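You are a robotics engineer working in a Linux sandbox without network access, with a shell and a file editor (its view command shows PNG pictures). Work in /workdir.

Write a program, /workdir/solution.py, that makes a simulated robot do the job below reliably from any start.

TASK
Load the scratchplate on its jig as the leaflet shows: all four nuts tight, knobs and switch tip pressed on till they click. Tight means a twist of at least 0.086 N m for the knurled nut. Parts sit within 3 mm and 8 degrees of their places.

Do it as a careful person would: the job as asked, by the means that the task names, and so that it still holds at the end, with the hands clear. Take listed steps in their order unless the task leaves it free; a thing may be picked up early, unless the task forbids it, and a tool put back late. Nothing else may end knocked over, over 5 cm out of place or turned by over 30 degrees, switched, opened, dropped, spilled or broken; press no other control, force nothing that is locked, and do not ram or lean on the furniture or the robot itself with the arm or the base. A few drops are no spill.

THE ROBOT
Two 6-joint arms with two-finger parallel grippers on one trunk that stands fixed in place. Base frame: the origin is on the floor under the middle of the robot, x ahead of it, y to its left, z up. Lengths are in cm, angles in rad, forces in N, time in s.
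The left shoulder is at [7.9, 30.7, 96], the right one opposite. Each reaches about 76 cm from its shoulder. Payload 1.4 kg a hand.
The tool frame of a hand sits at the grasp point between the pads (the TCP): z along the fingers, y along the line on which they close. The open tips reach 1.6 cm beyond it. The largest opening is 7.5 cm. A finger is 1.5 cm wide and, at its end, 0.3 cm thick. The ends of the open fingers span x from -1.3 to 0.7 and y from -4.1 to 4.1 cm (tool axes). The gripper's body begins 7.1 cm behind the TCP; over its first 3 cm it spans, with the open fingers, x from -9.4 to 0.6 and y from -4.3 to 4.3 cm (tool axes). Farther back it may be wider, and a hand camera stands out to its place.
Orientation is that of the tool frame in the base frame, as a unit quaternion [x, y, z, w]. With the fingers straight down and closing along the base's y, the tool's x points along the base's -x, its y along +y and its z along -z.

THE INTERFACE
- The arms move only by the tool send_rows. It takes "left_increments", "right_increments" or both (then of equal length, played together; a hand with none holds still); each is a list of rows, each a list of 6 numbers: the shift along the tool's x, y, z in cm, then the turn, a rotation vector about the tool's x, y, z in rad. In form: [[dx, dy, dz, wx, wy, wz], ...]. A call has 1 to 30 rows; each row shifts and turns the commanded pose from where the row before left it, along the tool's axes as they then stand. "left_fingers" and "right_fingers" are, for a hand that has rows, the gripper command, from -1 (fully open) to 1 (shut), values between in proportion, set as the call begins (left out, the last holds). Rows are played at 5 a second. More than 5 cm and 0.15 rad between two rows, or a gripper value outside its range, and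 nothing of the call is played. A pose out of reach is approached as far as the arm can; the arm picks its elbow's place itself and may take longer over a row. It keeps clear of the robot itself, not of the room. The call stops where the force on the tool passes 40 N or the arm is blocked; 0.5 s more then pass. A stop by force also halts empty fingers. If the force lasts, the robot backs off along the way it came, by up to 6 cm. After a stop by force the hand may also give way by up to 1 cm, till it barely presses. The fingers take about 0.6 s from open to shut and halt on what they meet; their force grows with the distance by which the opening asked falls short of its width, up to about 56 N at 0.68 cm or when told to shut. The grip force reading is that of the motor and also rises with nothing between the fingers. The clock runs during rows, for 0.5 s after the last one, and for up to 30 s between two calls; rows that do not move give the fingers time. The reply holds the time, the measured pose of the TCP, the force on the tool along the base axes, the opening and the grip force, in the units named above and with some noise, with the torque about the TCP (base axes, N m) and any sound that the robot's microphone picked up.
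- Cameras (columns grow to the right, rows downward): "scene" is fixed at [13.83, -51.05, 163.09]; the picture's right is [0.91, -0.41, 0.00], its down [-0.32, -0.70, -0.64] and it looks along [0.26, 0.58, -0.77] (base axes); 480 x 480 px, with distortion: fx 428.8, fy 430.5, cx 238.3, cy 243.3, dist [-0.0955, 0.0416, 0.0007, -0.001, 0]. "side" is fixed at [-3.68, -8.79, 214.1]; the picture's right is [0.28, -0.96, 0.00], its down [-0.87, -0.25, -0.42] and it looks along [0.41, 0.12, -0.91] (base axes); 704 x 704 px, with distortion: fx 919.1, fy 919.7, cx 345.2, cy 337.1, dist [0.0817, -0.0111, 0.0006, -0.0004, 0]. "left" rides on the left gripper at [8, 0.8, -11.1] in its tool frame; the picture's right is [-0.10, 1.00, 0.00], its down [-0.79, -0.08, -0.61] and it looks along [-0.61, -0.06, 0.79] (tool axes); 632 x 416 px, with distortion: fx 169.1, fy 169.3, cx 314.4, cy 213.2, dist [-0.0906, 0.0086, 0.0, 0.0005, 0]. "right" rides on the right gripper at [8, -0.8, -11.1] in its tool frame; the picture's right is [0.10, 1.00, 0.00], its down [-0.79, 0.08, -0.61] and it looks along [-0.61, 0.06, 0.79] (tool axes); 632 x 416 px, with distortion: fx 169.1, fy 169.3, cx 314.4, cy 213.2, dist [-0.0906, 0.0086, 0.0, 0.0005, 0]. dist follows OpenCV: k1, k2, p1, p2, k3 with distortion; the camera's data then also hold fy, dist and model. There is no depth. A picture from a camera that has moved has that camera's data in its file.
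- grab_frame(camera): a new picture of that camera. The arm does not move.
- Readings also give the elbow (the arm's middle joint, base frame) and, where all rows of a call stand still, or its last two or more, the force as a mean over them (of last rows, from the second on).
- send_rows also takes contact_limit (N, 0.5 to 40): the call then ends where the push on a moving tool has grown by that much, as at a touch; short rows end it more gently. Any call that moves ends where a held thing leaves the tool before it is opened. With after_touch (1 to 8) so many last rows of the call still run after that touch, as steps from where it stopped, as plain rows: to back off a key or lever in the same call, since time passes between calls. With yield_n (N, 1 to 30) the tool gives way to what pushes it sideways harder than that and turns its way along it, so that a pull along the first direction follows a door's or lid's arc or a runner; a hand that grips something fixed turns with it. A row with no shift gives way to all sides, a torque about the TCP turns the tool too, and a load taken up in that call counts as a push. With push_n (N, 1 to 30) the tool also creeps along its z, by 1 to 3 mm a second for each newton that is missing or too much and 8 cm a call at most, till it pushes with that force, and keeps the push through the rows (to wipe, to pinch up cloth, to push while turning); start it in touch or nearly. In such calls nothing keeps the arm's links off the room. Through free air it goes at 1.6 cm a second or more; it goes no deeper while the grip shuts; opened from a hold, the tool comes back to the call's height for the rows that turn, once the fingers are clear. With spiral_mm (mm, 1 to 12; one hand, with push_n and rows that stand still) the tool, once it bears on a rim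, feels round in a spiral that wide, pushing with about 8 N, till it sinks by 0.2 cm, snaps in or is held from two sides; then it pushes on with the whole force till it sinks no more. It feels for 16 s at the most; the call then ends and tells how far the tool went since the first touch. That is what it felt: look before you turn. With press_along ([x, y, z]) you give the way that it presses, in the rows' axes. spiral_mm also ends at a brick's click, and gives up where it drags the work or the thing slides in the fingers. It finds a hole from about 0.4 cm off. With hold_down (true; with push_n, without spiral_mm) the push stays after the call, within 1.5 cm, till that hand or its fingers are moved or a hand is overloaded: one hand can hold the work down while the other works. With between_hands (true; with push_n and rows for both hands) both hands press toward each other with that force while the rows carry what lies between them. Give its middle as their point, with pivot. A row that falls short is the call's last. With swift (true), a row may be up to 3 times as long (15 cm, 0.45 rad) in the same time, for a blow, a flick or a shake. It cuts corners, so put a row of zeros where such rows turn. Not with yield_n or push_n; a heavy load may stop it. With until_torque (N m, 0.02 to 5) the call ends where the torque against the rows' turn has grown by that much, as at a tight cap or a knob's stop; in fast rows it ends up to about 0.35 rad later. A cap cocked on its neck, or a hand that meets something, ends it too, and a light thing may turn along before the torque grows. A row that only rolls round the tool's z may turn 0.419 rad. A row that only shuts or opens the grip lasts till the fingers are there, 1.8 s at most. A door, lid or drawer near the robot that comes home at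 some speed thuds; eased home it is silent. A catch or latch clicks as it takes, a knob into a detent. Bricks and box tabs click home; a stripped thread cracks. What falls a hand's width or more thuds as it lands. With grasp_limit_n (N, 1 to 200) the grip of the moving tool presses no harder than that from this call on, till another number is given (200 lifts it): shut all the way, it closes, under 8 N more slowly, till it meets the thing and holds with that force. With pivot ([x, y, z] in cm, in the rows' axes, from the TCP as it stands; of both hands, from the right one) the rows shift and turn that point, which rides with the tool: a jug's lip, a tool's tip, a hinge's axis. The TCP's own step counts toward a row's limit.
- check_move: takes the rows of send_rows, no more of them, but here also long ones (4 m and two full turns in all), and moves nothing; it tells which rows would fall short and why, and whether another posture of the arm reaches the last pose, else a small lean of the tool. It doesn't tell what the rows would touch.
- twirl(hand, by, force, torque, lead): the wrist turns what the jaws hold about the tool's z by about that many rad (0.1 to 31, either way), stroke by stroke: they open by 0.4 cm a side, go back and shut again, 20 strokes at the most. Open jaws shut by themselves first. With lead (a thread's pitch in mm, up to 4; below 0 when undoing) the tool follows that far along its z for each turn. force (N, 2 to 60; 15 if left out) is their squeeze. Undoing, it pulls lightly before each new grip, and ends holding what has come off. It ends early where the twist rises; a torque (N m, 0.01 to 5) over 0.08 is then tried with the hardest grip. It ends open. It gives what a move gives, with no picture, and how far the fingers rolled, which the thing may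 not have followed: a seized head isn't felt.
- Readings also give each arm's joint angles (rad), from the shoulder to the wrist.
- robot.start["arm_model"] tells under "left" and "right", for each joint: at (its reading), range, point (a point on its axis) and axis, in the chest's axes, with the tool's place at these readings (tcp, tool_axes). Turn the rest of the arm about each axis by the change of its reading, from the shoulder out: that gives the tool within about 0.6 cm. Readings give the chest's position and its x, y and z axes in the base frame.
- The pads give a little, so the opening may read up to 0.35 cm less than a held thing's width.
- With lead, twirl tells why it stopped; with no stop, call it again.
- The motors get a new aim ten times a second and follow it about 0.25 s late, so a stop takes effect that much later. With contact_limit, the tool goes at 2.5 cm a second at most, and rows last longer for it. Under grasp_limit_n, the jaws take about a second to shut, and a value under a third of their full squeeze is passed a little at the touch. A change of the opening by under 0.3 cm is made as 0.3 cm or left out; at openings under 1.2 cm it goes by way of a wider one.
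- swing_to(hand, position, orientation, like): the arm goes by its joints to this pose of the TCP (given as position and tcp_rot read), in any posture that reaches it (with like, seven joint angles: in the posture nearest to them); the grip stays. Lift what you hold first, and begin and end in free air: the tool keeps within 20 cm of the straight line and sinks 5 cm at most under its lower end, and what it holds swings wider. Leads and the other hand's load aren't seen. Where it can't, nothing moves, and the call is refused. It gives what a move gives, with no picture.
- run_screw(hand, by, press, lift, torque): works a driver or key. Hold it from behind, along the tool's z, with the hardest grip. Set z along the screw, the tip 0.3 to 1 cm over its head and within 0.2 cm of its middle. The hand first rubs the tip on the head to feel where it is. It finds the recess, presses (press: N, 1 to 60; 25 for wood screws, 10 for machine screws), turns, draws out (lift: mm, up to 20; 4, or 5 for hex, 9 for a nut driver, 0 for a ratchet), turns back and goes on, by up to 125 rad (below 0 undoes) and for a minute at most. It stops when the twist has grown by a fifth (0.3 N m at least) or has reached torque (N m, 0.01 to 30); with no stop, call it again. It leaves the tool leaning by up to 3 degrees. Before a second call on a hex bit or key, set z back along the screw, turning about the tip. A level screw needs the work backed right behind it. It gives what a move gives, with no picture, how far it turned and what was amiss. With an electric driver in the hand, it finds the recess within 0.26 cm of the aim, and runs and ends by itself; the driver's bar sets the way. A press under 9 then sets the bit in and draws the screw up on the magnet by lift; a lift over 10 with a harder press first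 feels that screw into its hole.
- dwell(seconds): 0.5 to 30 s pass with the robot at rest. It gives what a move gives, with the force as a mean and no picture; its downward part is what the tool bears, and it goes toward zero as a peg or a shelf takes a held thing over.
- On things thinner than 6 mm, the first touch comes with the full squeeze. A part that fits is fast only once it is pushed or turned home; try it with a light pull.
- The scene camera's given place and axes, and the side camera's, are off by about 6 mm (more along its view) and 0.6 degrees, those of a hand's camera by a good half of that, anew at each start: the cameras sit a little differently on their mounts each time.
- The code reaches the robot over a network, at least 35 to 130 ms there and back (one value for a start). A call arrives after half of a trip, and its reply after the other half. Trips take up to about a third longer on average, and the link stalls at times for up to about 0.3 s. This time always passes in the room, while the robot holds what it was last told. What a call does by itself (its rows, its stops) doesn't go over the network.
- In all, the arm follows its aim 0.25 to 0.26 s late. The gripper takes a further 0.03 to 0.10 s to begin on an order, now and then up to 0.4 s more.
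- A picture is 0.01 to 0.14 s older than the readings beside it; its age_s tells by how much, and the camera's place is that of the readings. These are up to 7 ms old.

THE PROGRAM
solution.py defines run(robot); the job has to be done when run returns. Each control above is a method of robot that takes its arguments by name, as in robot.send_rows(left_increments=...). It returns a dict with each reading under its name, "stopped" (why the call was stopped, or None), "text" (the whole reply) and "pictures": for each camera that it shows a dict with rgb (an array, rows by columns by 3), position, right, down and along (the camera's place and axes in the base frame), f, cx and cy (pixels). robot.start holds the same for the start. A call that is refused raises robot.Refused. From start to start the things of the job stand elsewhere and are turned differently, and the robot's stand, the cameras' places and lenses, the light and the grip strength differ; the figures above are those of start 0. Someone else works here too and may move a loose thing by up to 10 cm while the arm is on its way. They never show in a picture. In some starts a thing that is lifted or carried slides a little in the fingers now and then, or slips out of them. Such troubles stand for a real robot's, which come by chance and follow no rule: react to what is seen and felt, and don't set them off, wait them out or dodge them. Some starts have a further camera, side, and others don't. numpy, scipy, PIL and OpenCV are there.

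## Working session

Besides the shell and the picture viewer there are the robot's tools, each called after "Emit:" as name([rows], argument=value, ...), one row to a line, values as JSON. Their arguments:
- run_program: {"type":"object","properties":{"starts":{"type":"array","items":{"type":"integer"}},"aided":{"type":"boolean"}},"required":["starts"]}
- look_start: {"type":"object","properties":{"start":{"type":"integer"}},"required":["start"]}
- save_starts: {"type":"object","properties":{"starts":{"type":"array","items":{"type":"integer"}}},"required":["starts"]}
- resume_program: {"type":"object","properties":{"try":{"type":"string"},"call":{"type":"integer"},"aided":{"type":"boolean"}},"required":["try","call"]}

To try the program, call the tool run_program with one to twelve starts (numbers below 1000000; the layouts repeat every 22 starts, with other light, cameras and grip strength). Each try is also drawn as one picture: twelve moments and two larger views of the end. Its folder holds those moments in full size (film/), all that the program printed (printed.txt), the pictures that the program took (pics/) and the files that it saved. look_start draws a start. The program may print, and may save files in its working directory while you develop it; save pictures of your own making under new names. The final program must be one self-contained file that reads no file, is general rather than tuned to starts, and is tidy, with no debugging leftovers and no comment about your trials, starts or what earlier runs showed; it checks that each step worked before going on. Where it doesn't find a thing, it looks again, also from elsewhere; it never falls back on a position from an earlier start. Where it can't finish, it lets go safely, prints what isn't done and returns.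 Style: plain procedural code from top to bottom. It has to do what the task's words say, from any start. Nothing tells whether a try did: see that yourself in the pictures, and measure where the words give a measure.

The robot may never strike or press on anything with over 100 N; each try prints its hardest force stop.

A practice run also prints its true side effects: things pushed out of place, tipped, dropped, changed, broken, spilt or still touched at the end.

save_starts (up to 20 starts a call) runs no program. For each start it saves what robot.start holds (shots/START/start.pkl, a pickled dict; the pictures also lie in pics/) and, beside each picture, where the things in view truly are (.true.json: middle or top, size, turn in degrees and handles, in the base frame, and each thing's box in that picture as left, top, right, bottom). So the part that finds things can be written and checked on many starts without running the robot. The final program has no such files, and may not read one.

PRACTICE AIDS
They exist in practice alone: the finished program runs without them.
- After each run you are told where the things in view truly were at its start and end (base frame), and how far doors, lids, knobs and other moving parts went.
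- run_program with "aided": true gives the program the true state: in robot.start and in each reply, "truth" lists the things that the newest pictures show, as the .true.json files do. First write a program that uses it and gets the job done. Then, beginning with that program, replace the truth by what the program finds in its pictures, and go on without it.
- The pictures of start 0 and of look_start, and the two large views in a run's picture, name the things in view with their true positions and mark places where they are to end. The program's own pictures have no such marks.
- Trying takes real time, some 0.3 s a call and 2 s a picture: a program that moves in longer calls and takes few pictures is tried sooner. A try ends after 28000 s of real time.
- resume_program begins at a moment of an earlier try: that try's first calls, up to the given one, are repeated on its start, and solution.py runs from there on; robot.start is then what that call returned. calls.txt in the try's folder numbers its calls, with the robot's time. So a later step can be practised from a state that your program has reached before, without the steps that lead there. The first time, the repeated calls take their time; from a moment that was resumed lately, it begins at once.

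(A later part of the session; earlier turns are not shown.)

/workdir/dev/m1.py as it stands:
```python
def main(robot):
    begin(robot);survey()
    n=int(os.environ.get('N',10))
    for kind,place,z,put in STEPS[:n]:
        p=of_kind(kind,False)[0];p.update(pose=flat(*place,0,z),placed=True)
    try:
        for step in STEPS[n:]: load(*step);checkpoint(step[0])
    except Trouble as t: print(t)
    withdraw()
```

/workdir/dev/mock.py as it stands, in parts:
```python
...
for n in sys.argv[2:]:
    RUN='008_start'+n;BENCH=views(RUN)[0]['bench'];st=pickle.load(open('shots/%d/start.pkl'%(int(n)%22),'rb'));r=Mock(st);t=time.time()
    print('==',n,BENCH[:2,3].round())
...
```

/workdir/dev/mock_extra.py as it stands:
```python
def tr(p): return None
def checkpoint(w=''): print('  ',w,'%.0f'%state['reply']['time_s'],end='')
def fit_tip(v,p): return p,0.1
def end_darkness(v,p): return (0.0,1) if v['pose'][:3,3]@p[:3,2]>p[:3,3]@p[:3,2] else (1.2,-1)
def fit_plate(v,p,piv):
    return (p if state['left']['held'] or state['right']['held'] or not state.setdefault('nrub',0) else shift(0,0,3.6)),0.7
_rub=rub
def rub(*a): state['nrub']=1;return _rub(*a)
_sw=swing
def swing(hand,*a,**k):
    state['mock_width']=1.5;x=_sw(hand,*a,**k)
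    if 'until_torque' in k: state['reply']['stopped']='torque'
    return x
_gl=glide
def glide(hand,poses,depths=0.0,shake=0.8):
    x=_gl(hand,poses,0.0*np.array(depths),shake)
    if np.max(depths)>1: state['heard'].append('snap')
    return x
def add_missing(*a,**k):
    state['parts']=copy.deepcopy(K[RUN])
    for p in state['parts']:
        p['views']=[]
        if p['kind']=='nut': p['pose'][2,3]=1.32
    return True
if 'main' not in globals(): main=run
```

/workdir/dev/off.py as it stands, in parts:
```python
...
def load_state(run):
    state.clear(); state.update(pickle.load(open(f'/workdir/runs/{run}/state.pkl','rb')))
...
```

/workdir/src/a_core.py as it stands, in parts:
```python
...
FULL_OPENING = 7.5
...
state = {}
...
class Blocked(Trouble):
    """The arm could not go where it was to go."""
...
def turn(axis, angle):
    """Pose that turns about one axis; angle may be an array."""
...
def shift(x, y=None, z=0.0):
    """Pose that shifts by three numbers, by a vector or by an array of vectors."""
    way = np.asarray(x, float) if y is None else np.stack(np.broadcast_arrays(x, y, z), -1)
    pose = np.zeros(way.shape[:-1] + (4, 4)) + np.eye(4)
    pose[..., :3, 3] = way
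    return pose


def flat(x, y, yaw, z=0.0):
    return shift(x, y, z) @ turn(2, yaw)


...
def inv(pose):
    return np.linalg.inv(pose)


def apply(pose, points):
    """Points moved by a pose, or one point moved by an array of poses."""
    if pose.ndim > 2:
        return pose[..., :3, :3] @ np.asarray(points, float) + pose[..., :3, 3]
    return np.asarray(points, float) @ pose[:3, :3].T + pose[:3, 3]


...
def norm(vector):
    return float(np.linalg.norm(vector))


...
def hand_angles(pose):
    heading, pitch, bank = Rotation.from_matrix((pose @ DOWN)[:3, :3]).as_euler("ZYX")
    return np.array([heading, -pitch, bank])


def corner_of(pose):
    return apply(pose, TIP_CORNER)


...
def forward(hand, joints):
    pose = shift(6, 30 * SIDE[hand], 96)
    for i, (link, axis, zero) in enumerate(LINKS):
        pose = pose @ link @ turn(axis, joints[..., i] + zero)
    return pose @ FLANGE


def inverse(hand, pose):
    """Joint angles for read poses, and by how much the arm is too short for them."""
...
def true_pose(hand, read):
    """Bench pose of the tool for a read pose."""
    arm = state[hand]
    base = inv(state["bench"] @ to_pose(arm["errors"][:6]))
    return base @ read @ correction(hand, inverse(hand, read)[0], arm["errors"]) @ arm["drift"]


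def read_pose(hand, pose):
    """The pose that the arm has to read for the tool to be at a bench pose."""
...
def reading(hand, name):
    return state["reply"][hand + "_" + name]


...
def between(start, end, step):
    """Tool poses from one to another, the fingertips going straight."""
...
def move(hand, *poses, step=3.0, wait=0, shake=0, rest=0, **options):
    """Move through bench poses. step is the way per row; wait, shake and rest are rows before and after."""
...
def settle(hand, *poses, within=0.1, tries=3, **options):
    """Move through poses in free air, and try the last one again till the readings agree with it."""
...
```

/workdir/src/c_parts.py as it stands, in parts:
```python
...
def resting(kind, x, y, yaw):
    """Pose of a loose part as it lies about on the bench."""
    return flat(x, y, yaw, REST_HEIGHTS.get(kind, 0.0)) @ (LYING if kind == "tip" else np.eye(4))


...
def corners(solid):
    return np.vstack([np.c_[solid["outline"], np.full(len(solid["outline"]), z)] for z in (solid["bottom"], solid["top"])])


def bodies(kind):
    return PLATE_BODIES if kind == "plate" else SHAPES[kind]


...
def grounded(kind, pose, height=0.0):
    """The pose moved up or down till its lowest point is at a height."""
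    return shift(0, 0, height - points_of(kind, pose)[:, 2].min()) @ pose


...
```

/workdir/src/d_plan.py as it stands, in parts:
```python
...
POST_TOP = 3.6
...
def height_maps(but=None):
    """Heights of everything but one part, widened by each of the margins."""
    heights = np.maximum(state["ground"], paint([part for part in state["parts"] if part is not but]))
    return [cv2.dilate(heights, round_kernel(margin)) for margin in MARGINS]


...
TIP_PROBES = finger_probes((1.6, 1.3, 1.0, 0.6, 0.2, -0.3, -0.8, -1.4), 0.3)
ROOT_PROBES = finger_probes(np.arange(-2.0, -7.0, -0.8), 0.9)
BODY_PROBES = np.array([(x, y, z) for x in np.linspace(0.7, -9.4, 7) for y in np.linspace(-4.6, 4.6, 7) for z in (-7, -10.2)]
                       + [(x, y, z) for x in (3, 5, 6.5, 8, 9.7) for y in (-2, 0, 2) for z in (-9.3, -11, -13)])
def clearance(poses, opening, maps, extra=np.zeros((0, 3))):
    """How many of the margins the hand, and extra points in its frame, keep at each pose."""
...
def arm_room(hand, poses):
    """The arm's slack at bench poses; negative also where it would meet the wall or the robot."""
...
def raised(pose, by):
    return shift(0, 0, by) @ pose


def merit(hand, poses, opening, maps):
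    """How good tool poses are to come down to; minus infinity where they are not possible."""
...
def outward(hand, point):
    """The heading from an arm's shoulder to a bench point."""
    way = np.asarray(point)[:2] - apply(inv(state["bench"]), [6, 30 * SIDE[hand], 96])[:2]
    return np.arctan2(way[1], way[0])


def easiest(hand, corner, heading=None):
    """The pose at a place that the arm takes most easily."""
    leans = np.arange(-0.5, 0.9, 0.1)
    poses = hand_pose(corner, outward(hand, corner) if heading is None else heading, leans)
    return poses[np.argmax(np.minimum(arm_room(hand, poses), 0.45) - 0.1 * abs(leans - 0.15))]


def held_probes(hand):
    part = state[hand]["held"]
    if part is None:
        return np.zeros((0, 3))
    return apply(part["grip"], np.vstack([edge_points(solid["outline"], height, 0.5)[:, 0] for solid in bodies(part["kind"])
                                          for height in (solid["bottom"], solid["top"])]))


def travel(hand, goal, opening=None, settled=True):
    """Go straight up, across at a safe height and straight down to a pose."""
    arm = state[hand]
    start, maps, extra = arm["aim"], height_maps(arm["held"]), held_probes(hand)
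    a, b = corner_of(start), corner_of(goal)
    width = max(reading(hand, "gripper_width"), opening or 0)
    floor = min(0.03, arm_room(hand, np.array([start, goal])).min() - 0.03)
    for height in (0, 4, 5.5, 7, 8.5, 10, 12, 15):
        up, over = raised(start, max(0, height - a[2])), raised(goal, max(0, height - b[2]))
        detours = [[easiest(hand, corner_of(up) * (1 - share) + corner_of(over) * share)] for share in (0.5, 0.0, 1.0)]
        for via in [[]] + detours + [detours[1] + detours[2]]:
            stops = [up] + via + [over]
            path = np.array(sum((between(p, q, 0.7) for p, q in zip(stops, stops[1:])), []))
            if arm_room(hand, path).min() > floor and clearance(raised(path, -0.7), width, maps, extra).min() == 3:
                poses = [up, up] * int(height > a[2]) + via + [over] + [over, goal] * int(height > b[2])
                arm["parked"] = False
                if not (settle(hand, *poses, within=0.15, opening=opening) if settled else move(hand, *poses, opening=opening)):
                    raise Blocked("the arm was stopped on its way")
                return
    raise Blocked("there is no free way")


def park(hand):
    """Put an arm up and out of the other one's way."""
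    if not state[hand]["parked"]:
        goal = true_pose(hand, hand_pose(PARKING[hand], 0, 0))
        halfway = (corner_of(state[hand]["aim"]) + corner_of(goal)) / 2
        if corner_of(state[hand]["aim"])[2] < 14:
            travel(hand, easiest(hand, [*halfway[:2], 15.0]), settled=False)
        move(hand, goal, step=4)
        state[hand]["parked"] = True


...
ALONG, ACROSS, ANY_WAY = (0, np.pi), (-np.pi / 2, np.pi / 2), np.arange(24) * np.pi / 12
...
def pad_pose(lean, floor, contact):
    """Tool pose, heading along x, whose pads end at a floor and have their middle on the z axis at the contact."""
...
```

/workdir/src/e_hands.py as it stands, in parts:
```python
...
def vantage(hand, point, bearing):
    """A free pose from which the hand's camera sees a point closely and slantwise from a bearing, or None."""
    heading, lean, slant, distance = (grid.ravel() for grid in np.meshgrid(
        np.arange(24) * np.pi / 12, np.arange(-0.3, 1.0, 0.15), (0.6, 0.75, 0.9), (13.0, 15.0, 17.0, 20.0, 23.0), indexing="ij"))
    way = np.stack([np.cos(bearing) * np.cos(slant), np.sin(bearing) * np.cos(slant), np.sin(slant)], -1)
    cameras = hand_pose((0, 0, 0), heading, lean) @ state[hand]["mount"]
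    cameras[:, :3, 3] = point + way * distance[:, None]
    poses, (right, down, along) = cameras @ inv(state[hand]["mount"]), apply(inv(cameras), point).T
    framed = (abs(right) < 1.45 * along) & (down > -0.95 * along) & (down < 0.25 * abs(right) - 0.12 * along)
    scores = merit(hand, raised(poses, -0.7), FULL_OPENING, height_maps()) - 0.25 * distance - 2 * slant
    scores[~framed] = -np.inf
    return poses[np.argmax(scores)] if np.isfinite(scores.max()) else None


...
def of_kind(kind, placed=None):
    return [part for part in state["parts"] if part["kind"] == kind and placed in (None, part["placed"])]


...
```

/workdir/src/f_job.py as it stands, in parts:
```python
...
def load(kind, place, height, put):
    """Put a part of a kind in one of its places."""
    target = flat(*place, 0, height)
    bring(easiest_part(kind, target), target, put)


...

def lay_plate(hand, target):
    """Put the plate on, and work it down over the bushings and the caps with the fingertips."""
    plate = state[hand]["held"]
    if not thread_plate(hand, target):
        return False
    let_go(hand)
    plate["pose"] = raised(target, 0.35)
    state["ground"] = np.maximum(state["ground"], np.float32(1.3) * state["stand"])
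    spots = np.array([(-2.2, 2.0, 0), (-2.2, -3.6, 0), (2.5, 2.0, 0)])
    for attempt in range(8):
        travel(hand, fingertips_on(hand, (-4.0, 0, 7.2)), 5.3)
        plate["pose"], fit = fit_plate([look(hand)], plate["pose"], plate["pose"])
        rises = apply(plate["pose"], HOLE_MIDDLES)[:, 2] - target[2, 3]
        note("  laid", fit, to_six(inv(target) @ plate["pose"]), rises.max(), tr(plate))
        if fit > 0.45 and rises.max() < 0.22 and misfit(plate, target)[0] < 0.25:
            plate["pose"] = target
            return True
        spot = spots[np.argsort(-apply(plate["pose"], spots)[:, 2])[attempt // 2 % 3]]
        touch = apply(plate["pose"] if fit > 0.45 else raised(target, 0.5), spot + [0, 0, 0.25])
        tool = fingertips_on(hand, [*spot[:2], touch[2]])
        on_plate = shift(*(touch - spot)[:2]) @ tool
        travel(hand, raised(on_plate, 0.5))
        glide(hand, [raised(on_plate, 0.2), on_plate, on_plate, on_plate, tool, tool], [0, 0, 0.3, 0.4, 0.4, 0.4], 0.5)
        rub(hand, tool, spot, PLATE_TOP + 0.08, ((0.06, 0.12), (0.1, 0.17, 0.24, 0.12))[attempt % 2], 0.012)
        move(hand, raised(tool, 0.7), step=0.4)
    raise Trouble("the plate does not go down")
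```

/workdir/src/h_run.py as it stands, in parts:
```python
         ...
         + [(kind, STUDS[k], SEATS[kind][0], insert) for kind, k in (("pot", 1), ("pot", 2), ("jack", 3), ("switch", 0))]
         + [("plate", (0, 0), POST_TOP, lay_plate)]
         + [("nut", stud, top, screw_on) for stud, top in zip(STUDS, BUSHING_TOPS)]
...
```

```bash
cd /workdir && python3 - <<'EOF'
def sub(p,a,b,n=1):
    s=open(p).read();assert a in s,(p,a[:60]);open(p,'w').write(s.replace(a,b) if n==0 else s.replace(a,b,n))
F='src/f_job.py'
sub(F,'''def lay_plate(hand, target):
    """Put the plate on, and work it down over the bushings and the caps with the fingertips."""
    plate = state[hand]["held"]
''','''def lay_plate(hand, over):
    """Put the plate on, and work it down over the bushings and the caps with the fingertips."""
    plate, target = state[hand]["held"], raised(over, POST_TOP - over[2, 3])
''')
sub('src/h_run.py','("plate", (0, 0), POST_TOP, lay_plate)','("plate", (0, 0), 4.7, lay_plate)')
EOF
V=1 python3 dev/mock.py dev/m1.py 30 35 2>&1 | grep -v "  run \|fit 0\|held\|lag\|slid\|align\|nut at" | cut -c1-150 | head -150
```

```text
== 30 [50. 28.]
    plan plate left True -0.36
    pick plate left [-0.126  0.6   -0.   ]
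      plate 0.7 [-0.   0.   3.1 -0.   0.   0. ] 0.0 4.62 0 None
      plate 0.7 [-0.  -0.   1.7 -0.  -0.  -0. ] 0.0 4.62 0 None
      plate 0.7 [-0.   -0.    1.02 -0.    0.   -0.  ] 0.0 4.62 0 None
      laid 0.7 [0.   0.   0.35 0.   0.   0.  ] 0.35 None
        rub 0.06 0.27 [-0. -0.  0.]
        rub 0.12 0.27 [-0.  0.  0.]
      laid 0.7 [0. 0. 0. 0. 0. 0.] 0.0 None
   plate 78    plan nut left True -0.04
    pick nut left [-1.571  0.2    0.   ]
      first [-0.   -0.    1.14  0.   -0.   -0.  ] 0 None
      down [ 0.   -0.   -0.15 -0.   -0.   -0.  ] 0 None
      arc [0.  0.1 0. ] 1.27 -1.13
        tighten 1.6 True 1.5 0.01 [-0.  0.  0.]
        tighten 1.6 True 1.5 0.01 [-0.  0.  0.]
   nut 158    plan nut left True -0.04
    pick nut left [-1.571  0.2   -0.   ]
      first [ 0.  -0.   0.9  0.  -0.  -0. ] 0 None
      down [ 0.    0.   -0.15  0.    0.   -0.  ] 0 None
      arc [0.  0.1 0. ] 1.14 -1.26
        tighten 1.6 True 1.5 0.01 [-0.  0.  0.]
        tighten 1.6 True 1.5 0.01 [-0.  0.  0.]
   nut 238    plan nut left True -0.04
    pick nut left [-1.571  0.2   -0.   ]
      first [ 0.  -0.   0.9  0.  -0.  -0. ] 0 None
      down [ 0.    0.   -0.15  0.   -0.   -0.  ] 0 None
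      arc [0.  0.1 0. ] 1.02 -1.38
        tighten 1.6 True 1.5 0.01 [-0. -0.  0.]
        tighten 1.6 True 1.5 0.01 [-0. -0.  0.]
   nut 317    plan nut left True -0.04
    pick nut left [-1.833  0.2   -0.   ]
      first [-0.    0.   -0.12 -0.    0.   -0.  ] 0 None
      arc [0.  0.1 0. ] 0.92 -1.48
        tighten 1.6 True 1.5 0.01 [0. 0. 0.]
        tighten 1.6 True 1.5 0.01 [0. 0. 0.]
   nut 395    tip [0, 2] 0.1 [-12.747 -31.262   0.35 ] [ 0.992  0.125 -0.   ] [(0.0, 1), (1.2, -1)]
no way was found to stand the tip up
   calls 142 pics 61 robot 408s cpu 18s
== 35 [64. 22.]
    plan plate right False -2.49
    pick plate right [ 0.037  0.75  -0.   ]
    plan plate left True -1.35
    pick plate left [-0.3  0.9 -0. ]
      plate 0.7 [-0.   0.   3.1 -0.   0.   0. ] 0.0 4.62 0 None
      plate 0.7 [ 0.   0.   1.7  0.  -0.   0. ] 0.0 4.62 0 None
      plate 0.7 [ 0.   -0.    1.02  0.   -0.    0.  ] 0.0 4.62 0 None
      laid 0.7 [0.   0.   0.35 0.   0.   0.  ] 0.35 None
        rub 0.06 0.27 [-0.  0. -0.]
        rub 0.12 0.27 [-0. -0. -0.]
      laid 0.7 [0. 0. 0. 0. 0. 0.] 0.0 None
   plate 115    plan nut left True -0.2
    pick nut left [ 0.   0.4 -0. ]
      first [-0.    0.    1.14  0.    0.   -0.  ] 0 None
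      down [-0.    0.   -0.15  0.    0.    0.  ] 0 None
      arc [0.   0.35 0.  ] 0.94 -1.06
        tighten 1.6 True 1.5 0.0 [-0.  0. -0.]
        tighten 1.6 True 1.5 0.0 [-0.  0. -0.]
   nut 190    plan nut left True -0.2
    pick nut left [-0.   0.4  0. ]
      first [ 0.  -0.   0.9  0.  -0.  -0. ] 0 None
      down [ 0.    0.   -0.15  0.   -0.   -0.  ] 0 None
      arc [0.   0.35 0.  ] 0.75 -1.05
        tighten 1.6 True 1.5 0.0 [ 0. -0. -0.]
        tighten 1.6 True 1.5 0.0 [-0. -0. -0.]
   nut 265    plan nut left True -0.28
    pick nut left [ 0.   0.5 -0. ]
      first [ 0.   0.   0.9  0.   0.  -0. ] 0 None
      down [ 0.   -0.   -0.15 -0.   -0.   -0.  ] 0 None
      arc [0.  0.4 0. ] 0.66 -1.14
        tighten 1.6 True 1.5 0.0 [ 0.  0. -0.]
        tighten 1.6 True 1.5 0.0 [-0. -0. -0.]
   nut 341    plan nut left True -0.33
    pick nut left [-0.262  0.5   -0.   ]
      first [ 0.   -0.   -0.12 -0.    0.   -0.  ] 0 None
      arc [0.   0.55 0.  ] 0.49 -1.11
        tighten 1.6 True 1.5 0.0 [ 0. -0.  0.]
        tighten 1.6 True 1.5 0.0 [0. 0. 0.]
   nut 412    tip [2, 1] 0.1 [-10.164 -18.717   0.35 ] [0.815 0.58  0.   ] [(1.2, -1)]
no way was found to stand the tip up
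   calls 157 pics 68 robot 425s cpu 16s
```

```bash
cd /workdir && cat > dev/t20.py <<'EOF'
exec(open('dev/off.py').read())
load_state('018_start35');state['left']['held']=None
state['parts']=[p for p in state['parts'] if p['kind'] not in('nut',)]
part=of_kind('tip')[0];part['pose']=resting('tip',-10.3,-18.7,1.2+np.pi)
kind, pose, maps = part["kind"], part["pose"], height_maps(part)
body = corners(max(bodies(kind), key=lambda solid: ConvexHull(corners(solid)).volume))
middle, top = apply(pose, body.mean(0)), pose[:3, 2] if pose[2, 2] > -0.8 else pose[:3, 1]
lying = grounded(kind, turn(2, -np.arctan2(top[1], top[0])) @ shift(-middle) @ pose)
standing = grounded(kind, turn(1, -1.3) @ lying, 0.05)
contact, width = apply(lying, body.mean(0))[2], np.ptp(apply(lying, body)[:, 1])
print(lying,standing,contact,width)
for heading in ALONG:
  for lean in np.arange(-0.65, 0.9, 0.05):
    for x in (0,0.4):
      g=inv(lying) @ flat(x, 0, heading) @ pad_pose(lean, max(0.06, contact - 0.55), contact)
      a,b=lying@g,standing@g
      lo=lambda P,pts:apply(P,pts)[:,2].min()
      if abs(hand_angles(b)[1])<0.95 and abs(hand_angles(b)[2])<0.1: print('%.1f %.2f x%.1f -> %.2f'%(heading,lean,x,hand_angles(b)[1]),*['%.2f'%lo(P,q) for P in (a,b) for q in (TIP_PROBES,ROOT_PROBES,BODY_PROBES)])
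EOF
python3 dev/t20.py
```

```text
[[ 0.    -0.     1.    -0.775]
 [-0.     1.    -0.    -0.   ]
 [-1.     0.     0.     0.42 ]
 [ 0.     0.     0.     1.   ]] [[ 0.964 -0.     0.267 -0.612]
 [-0.     1.    -0.    -0.   ]
 [-0.267 -0.     0.964  0.162]
 [ 0.     0.     0.     1.   ]] 0.42000000000000004 0.84
0.0 -0.65 x0.0 -> 0.65 0.03 0.97 1.49 -0.16 2.71 3.03
0.0 -0.65 x0.4 -> 0.65 0.03 0.97 1.49 0.23 3.10 3.42
0.0 -0.60 x0.0 -> 0.70 0.03 1.21 2.10 -0.16 2.60 2.34
0.0 -0.60 x0.4 -> 0.70 0.03 1.21 2.10 0.23 2.98 2.72
0.0 -0.55 x0.0 -> 0.75 0.03 1.44 2.71 -0.15 2.49 1.64
0.0 -0.55 x0.4 -> 0.75 0.03 1.44 2.71 0.24 2.87 2.03
0.0 -0.50 x0.0 -> 0.80 0.03 1.67 3.31 -0.10 2.41 0.99
0.0 -0.50 x0.4 -> 0.80 0.03 1.67 3.31 0.28 2.79 1.37
0.0 -0.45 x0.0 -> 0.85 0.03 1.89 3.90 -0.06 2.31 0.32
0.0 -0.45 x0.4 -> 0.85 0.03 1.89 3.90 0.32 2.70 0.70
0.0 -0.40 x0.0 -> 0.90 0.03 2.11 4.48 -0.02 2.22 -0.35
0.0 -0.40 x0.4 -> 0.90 0.03 2.11 4.48 0.36 2.60 0.03
3.1 0.35 x0.0 -> -0.95 0.06 3.44 7.19 -0.22 -0.76 -2.07
3.1 0.35 x0.4 -> -0.95 0.06 3.44 7.19 0.16 -0.38 -1.69
3.1 0.40 x0.0 -> -0.90 0.06 3.37 6.56 -0.04 -0.35 -1.48
3.1 0.40 x0.4 -> -0.90 0.06 3.37 6.56 0.35 0.04 -1.09
3.1 0.45 x0.0 -> -0.85 0.06 3.30 5.93 0.15 0.05 -0.86
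3.1 0.45 x0.4 -> -0.85 0.06 3.30 5.93 0.53 0.44 -0.48
3.1 0.50 x0.0 -> -0.80 0.06 3.21 5.27 0.15 0.38 -0.24
3.1 0.50 x0.4 -> -0.80 0.06 3.21 5.27 0.54 0.77 0.14
3.1 0.55 x0.0 -> -0.75 0.05 3.12 4.61 0.16 0.63 0.39
3.1 0.55 x0.4 -> -0.75 0.05 3.12 4.61 0.55 1.01 0.77
3.1 0.60 x0.0 -> -0.70 0.05 3.03 3.93 0.17 0.88 1.02
3.1 0.60 x0.4 -> -0.70 0.05 3.03 3.93 0.56 1.27 1.40
3.1 0.65 x0.0 -> -0.65 0.05 2.92 3.24 0.19 1.14 1.65
3.1 0.65 x0.4 -> -0.65 0.05 2.92 3.24 0.58 1.52 2.04
3.1 0.70 x0.0 -> -0.60 0.05 2.81 2.55 0.21 1.39 2.29
3.1 0.70 x0.4 -> -0.60 0.05 2.81 2.55 0.60 1.78 2.67
3.1 0.75 x0.0 -> -0.55 0.05 2.69 1.85 0.24 1.65 2.92
3.1 0.75 x0.4 -> -0.55 0.05 2.69 1.85 0.62 2.03 3.30
3.1 0.80 x0.0 -> -0.50 0.05 2.56 1.14 0.26 1.90 3.54
3.1 0.80 x0.4 -> -0.50 0.05 2.56 1.14 0.65 2.28 3.93
3.1 0.85 x0.0 -> -0.45 0.05 2.43 0.43 0.29 2.15 4.16
3.1 0.85 x0.4 -> -0.45 0.05 2.43 0.43 0.67 2.53 4.54
```

```bash
cd /workdir && sed -i "s/        if p\['kind'\]=='nut': p\['pose'\]\[2,3\]=1.32/&\n        if p['kind']=='tip': p['pose'][2,3]=0.42/; s/^def end_darkness(v,p):.*/def end_darkness(v,p): return (0.0,1) if v['pose'][:3,3]@p[:3,2]>p[:3,3]@p[:3,2] else (1.2,-1)\n_it=inspect_tip\ndef inspect_tip(t):\n    if os.environ.get('FLIP') and not state.get('flipped'): state['flipped']=1;t['pose']=t['pose']@shift(0,0,1.56)@turn(0,np.pi)\n    _it(t)/" dev/mock_extra.py && ls runs | grep 008 | sed 's/008_start//' | tr '\n' ' '; (N=15 V=1 python3 dev/mock.py dev/m1.py 23 24 26 27 28 30 31 32 33 35 36 43 2>&1 | grep  "==\|plan\|pick\|way\|could\|BLOCK\|rror\|calls" | grep -v knob | cut -c1-100 | tr '\n' ';' | sed 's/==/\n==/g; s/  */ /g' > /tmp/o1 &
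FLIP=1 N=15 V=1 python3 dev/mock.py dev/m1.py 23 24 26 27 28 30 31 32 33 35 36 43 2>&1 | grep  "==\|plan\|pick\|way\|could\|BLOCK\|rror\|calls" | grep -v knob | cut -c1-100 | tr '\n' ';' | sed 's/==/\n==/g; s/  */ /g' > /tmp/o2; wait; sleep 20; cat /tmp/o1 /tmp/o2 | cut -c1-420)
```

```text
23 24 26 27 28 30 31 32 33 35 36 43 
== 23 [65. 23.];no way was found to stand the tip up; calls 26 pics 19 robot 69s cpu 3s;
== 24 [64. 23.]; plan tip left False -0.23; pick tip left [-0.94 0.6 0. ]; plan tip left True -0.2; pick tip left [0.524 0.4 0. ];
== 26 [65. 23.]; BLOCKED there is no free way; BLOCKED there is no free way; BLOCKED there is no free way; BLOCKED there is no free way; BLOCKED there is no free way; BLOCKED there is no free way; BLOCKED there is no free way; BLOCKED there is no free way; BLOCKED there is no free way; plan tip left False -0.23; pick tip left [-0.632 0.6 -0. ]; plan tip left True -0.44; pick tip left [-1.833 0.4 0. ]; calls 72 pics 3
== 27 [60. 23.]; plan tip right False -1.78; pick tip right [-0.346 0.7 0. ]; plan tip left False -0.23; pick tip left [-1.571 0.6 0. ]; plan tip left True -0.12; pick tip left [0.524 0.3 0. ];
== 28 [65. 23.]; BLOCKED there is no free way; BLOCKED there is no free way; BLOCKED there is no free way; BLOCKED there is no free way; BLOCKED there is no free way; BLOCKED there is no free way; BLOCKED there is no free way; BLOCKED there is no free way; BLOCKED there is no free way; BLOCKED there is no free way; BLOCKED there is no free way; BLOCKED there is no free way; BLOCKED there is no free way;no way was fou
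== 30 [50. 28.]; plan tip left False -1.73; pick tip left [0.126 0. 0. ]; plan tip left False -0.23; pick tip left [1.047 0.6 0. ]; plan tip left True -0.04; pick tip left [1.047 0.2 0. ];
== 31 [65. 27.]; plan tip left False -2.2; pick tip left [ 0.315 0.6 -0. ]; plan tip left False -0.7; pick tip left [-1.571 -0.45 0. ]; plan tip left True -0.45; pick tip left [-0.262 0.6 0. ];
== 32 [54. 29.]; plan tip left False -1.73; pick tip left [0.439 0. 0. ]; plan tip left False -0.23; pick tip left [-1.571 0.6 0. ]; plan tip left True -0.04; pick tip left [1.047 0.2 0. ];
== 33 [65. 23.]; BLOCKED there is no free way; BLOCKED there is no free way; BLOCKED there is no free way; BLOCKED there is no free way; BLOCKED there is no free way; BLOCKED there is no free way; BLOCKED there is no free way; BLOCKED there is no free way; BLOCKED there is no free way; BLOCKED there is no free way; BLOCKED there is no free way; plan tip left False -0.33; pick tip left [-1.433 0.8 0. ]; plan tip left 
== 35 [64. 22.]; BLOCKED there is no free way; BLOCKED there is no free way; BLOCKED there is no free way; BLOCKED there is no free way; BLOCKED there is no free way; BLOCKED there is no free way; BLOCKED there is no free way; BLOCKED there is no free way; BLOCKED there is no free way; BLOCKED there is no free way; BLOCKED there is no free way; BLOCKED there is no free way; plan tip right False -1.83; pick tip right 
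== 36 [55. 23.]; plan tip left False -0.7; pick tip left [ 0.766 -0.45 0. ]; plan tip left True -0.04; pick tip left [-1.571 0.2 0. ];
== 43 [59. 23.]; plan tip left False -0.23; pick tip left [0.452 0.6 0. ]; plan tip left True -0.04; pick tip left [1.047 0.2 0. ];
== 23 [65. 23.];no way was found to stand the tip up; calls 26 pics 19 robot 69s cpu 3s;
== 24 [64. 23.]; plan tip left False -1.97; pick tip left [-0.94 0. 0. ]; plan tip left False -0.23; pick tip left [1.047 0.6 0. ]; plan tip left True -0.2; pick tip left [0.524 0.4 0. ];
== 26 [65. 23.]; BLOCKED there is no free way; BLOCKED there is no free way; BLOCKED there is no free way; BLOCKED there is no free way; BLOCKED there is no free way; BLOCKED there is no free way; BLOCKED there is no free way; BLOCKED there is no free way; BLOCKED there is no free way; BLOCKED there is no free way; plan tip right False -2.56; pick tip right [-0.632 0.8 0. ]; plan tip left False -0.23; pick tip left [
== 27 [60. 23.]; plan tip left False -0.23; pick tip left [-0.346 0.6 0. ]; plan tip left True -0.12; pick tip left [0.524 0.3 0. ];
== 28 [65. 23.]; BLOCKED there is no free way; BLOCKED there is no free way; BLOCKED there is no free way; BLOCKED there is no free way; BLOCKED there is no free way; BLOCKED there is no free way; BLOCKED there is no free way; BLOCKED there is no free way; BLOCKED there is no free way; BLOCKED there is no free way; BLOCKED there is no free way; BLOCKED there is no free way; BLOCKED there is no free way;no way was fou
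== 30 [50. 28.]; plan tip left False -0.23; pick tip left [0.126 0.6 0. ]; plan tip left True -0.04; pick tip left [1.047 0.2 0. ];
== 31 [65. 27.]; plan tip left False -0.23; pick tip left [0.315 0.6 0. ]; plan tip left True -0.45; pick tip left [0.785 0.6 0. ];
== 32 [54. 29.]; plan tip left False -0.23; pick tip left [ 0.439 0.6 -0. ]; plan tip left True -0.04; pick tip left [1.047 0.2 0. ];
== 33 [65. 23.]; BLOCKED there is no free way; BLOCKED there is no free way; BLOCKED there is no free way; BLOCKED there is no free way; BLOCKED there is no free way; BLOCKED there is no free way; BLOCKED there is no free way; BLOCKED there is no free way; BLOCKED there is no free way; BLOCKED there is no free way; BLOCKED there is no free way; plan tip right False -0.99; BLOCKED there is no free way; plan tip right 
== 35 [64. 22.]; BLOCKED there is no free way; BLOCKED there is no free way; BLOCKED there is no free way; BLOCKED there is no free way; BLOCKED there is no free way; BLOCKED there is no free way; BLOCKED there is no free way; BLOCKED there is no free way; BLOCKED there is no free way; BLOCKED there is no free way; BLOCKED there is no free way; BLOCKED there is no free way; plan tip left False -0.29; pick tip left [0
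== 36 [55. 23.]; plan tip left False -0.24; pick tip left [ 0.766 0.6 -0. ]; plan tip left True -0.04; pick tip left [1.047 0.2 0. ];
== 43 [59. 23.]; plan tip right False -1.75; pick tip right [0.452 0.65 0. ]; plan tip left False -0.23; pick tip left [-1.571 0.6 0. ]; plan tip left True -0.04; pick tip left [1.047 0.2 0. ];
```

```bash
cd /workdir && python3 - <<'EOF'
def sub(p,a,b,n=1):
    s=open(p).read();assert a in s,(p,a[:60]);open(p,'w').write(s.replace(a,b) if n==0 else s.replace(a,b,n))
def cut(p,a,b,new):
    s=open(p).read();i=s.index(a);j=s.index(b,i) if b else len(s);open(p,'w').write(s[:i]+new+s[j:])
D='src/d_plan.py'
cut(D,'def travel(hand','def park(','''def by_joints(hand, start, end):
    """Bench poses between two, with all joints turning evenly."""
    first, last = inverse(hand, read_pose(hand, np.array([start, end])))[0]
    count = int(max(norm(corner_of(end) - corner_of(start)) / 2.6, norm(last - first) / 0.12)) + 2
    return list(true_pose(hand, forward(hand, np.linspace(first, last, count + 1)[1:-1])))


def crossings(hand, up, over):
    """Ways from one pose to another, as lists of poses between them, the plainest first."""
    yield []
    yield by_joints(hand, up, over)
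    middle = (corner_of(up) + corner_of(over)) / 2
    for nearer, higher in ((0, 0), (0, 4), (8, 4), (16, 8)):
        via = easiest(hand, middle + apply(turn(2, outward(hand, middle)), (-nearer, 0, higher)))
        yield by_joints(hand, up, via) + [via] + by_joints(hand, via, over)


def travel(hand, goal, opening=None, settled=True):
    """Go straight up, across at a safe height and straight down to a pose."""
    arm = state[hand]
    start, maps, extra = arm["aim"], height_maps(arm["held"]), held_probes(hand)
    a, b = corner_of(start), corner_of(goal)
    width = max(reading(hand, "gripper_width"), opening or 0)
    floor = min(0.03, arm_room(hand, np.array([start, goal])).min() - 0.03)
    for below, margins in ((0.7, 3), (0.3, 1)):
        for height in (0, 4, 5.5, 7, 8.5, 10, 12, 15, 19):
            up, over = raised(start, max(0, height - a[2])), raised(goal, max(0, height - b[2]))
            ends = np.array([up, over])
            if arm_room(hand, ends).min() < floor or clearance(raised(ends, -below), width, maps, extra).min() < margins:
                continue
            for via in crossings(hand, up, over):
                corners_on_way = [up] + via + [over]
                path = np.array(sum((between(p, q, 0.7) for p, q in zip(corners_on_way, corners_on_way[1:])), []))
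                if arm_room(hand, path).min() > floor and clearance(raised(path, -below), width, maps, extra).min() >= margins:
                    poses = [up, up] * int(height > a[2]) + via + [over] + [over, goal] * int(height > b[2])
                    arm["parked"] = False
                    if settle(hand, *poses, within=0.15, opening=opening) if settled else move(hand, *poses, opening=opening):
                        return
                    raise Blocked("the arm was stopped on its way")
    raise Blocked("there is no free way")


''')
sub('src/e_hands.py','''    scores[~framed] = -np.inf
''','''    scores[~framed | (clearance(raised(poses, -0.8), FULL_OPENING, maps) < 3)] = -np.inf
''')
sub('src/e_hands.py','''    scores = merit(hand, raised(poses, -0.7), FULL_OPENING, height_maps()) - 0.25''','''    maps = height_maps()
    scores = merit(hand, raised(poses, -0.7), FULL_OPENING, maps) - 0.25''')
EOF
cat > dev/tipm.sh <<'EOF'
f(){ N=15 V=1 python3 dev/mock.py dev/m1.py "$@" 2>&1 | grep  "==\|plan\|pick\|way\|could\|BLOCK\|rror\|calls" | grep -v "pick knob" | uniq | cut -c1-100 | tr '\n' ';' | sed 's/==/\n==/g; s/  */ /g;s/plan //g'; }
f "$@" > /tmp/o1 & FLIP=1 f "$@" > /tmp/o2; wait; cat /tmp/o1 /tmp/o2 | cut -c1-330
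EOF
bash dev/tipm.sh 23 26 28 33 35; python3 - <<'EOF'
import pickle,numpy as np
K={**pickle.load(open('/workdir/dev/known0.pkl','rb')),**pickle.load(open('/workdir/dev/known1.pkl','rb'))}
for r,P in K.items():
    for p in P:
        if p['kind']=='tip': print(r,(p['pose']@[0,0,.75,1])[:2].round(1),p['pose'][:2,2].round(2))
EOF
```

```text
== 23 [65. 23.];no way was found to stand the tip up; calls 26 pics 19 robot 68s cpu 4s;
== 26 [65. 23.]; tip left False -0.23; pick tip left [-0.632 0.6 -0. ]; tip left True -0.44; pick tip left [-1.833 0.4 0. ]; tip 138 knob left True -0.48; knob 170no way was found to take the knob; calls 63 pics 37 robot 174s cpu 8s;
== 28 [65. 23.];no way was found to stand the tip up; calls 19 pics 15 robot 50s cpu 3s;
== 33 [65. 23.]; tip left False -0.33; pick tip left [-1.433 0.8 0. ]; tip left True -0.49; pick tip left [-1.833 0.4 0. ]; tip 114 knob left True -0.2; knob 146 knob left True -0.36; knob 177 calls 69 pics 40 robot 182s cpu 7s;
== 35 [64. 22.]; tip right False -1.83; pick tip right [0.619 0.8 0. ]; tip left False -0.23; pick tip left [-1.571 0.6 0. ]; tip left True -0.2; pick tip left [0.524 0.4 0. ]; tip 157 knob left True -0.2; knob 189 knob left True -0.44; knob 220 calls 85 pics 49 robot 224s cpu 9s;
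== 23 [65. 23.];no way was found to stand the tip up; calls 26 pics 19 robot 68s cpu 4s;
== 26 [65. 23.]; tip right False -2.56; pick tip right [-0.632 0.8 0. ]; tip left False -0.23; pick tip left [-1.571 0.6 0. ]; tip left True -0.44; pick tip left [-1.833 0.4 0. ]; tip 183 knob left True -0.48; knob 214no way was found to take the knob; calls 75 pics 42 robot 219s cpu 11s;
== 28 [65. 23.];no way was found to stand the tip up; calls 19 pics 15 robot 50s cpu 3s;
== 33 [65. 23.]; tip right False -0.99; pick tip right [-1.433 -0.45 0. ]; tip left True -0.49; pick tip left [-1.833 0.4 0. ]; tip 143 knob left True -0.2; knob 175 knob left True -0.36; knob 206 calls 77 pics 44 robot 211s cpu 7s;
== 35 [64. 22.]; tip left False -0.29; pick tip left [0.619 0.7 0. ]; tip left True -0.2; pick tip left [0.524 0.4 0. ]; tip 111 knob left True -0.2; knob 143 knob left True -0.44; knob 174 calls 67 pics 40 robot 178s cpu 7s;
008_start23 [-10.5 -37.3] [0.34 0.94]
008_start26 [-16.1 -32.1] [-0.81  0.59]
008_start28 [ -4.4 -16.5] [-0.23  0.97]
008_start31 [-12.1 -28.9] [0.95 0.31]
008_start33 [-10.6 -29.7] [-0.14  0.99]
008_start36 [-23.2 -13.3] [0.72 0.69]
008_start24 [-14.   -1.9] [-0.59  0.81]
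008_start27 [-15.9 -34.7] [ 0.94 -0.34]
008_start30 [-12.8 -31.3] [0.99 0.13]
008_start32 [-12.8 -30. ] [0.91 0.42]
008_start35 [-10.2 -18.7] [0.81 0.58]
008_start43 [-14.5 -22.6] [-0.9  -0.44]
```

```bash
cd /workdir; ls; ls src dev runs; wc -l src/*.py; cat build.sh
```

```text
__pycache__
build.sh
dev
pics
runs
shots
solution.py
src
start0
v
dev:
ba.py
ba0.pkl
ba1.pkl
base.py
close.pkl
col.py
det.py
det2.py
dims.py
dims2.py
e1.py
e2.py
e3.py
e4.py
e5.py
e6.py
e7.py
e8.py
e9.py
empty.py
fing.pkl
fing.py
hooks.py
inst.pkl
inst.py
jigfit.py
k2.py
k3.py
k4.py
k5.py
kin0.py
kinfit.py
known0.pkl
known1.pkl
lib0.py
m1.py
mock.py
mock_extra.py
obs.pkl
obs2.pkl
off.py
reloc.py
shape_try.py
src_ctx3
src_ctx4
t1.py
t10.py
t11.py
t12.py
t13.py
t14.py
t15.py
t16.py
t17.py
t18.py
t19.py
t2.py
t20.py
t3.py
t4.py
t5.py
t6.py
t7.py
t8.py
t9.py
tipm.sh

runs:
003_start0
004_start0
004_start13
004_start16
004_start3
005_start0
006_start0
006_start3
007_start0
007_start18
007_start3
008_start23
008_start24
008_start26
008_start27
008_start28
008_start30
008_start31
008_start32
008_start33
008_start35
008_start36
008_start43
009_start0
009_start26
009_start30
010_start0
010_start26
011_start27
011_start3
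011_start30
011_start32
011_start35
011_start36
012_start35
013_start35
014_start35
015_start35
016_start35
017_start35
018_start35

src:
a_core.py
b_see.py
c_parts.py
d_plan.py
e_hands.py
f_job.py
g_fasten.py
h_run.py
   373 src/a_core.py
   331 src/b_see.py
   499 src/c_parts.py
   369 src/d_plan.py
   372 src/e_hands.py
   159 src/f_job.py
   153 src/g_fasten.py
    39 src/h_run.py
  2295 total
#!/bin/bash
cd /workdir; cat src/[a-y]_*.py dev/hooks.py "$@" > solution.py; python3 -m py_compile solution.py
```

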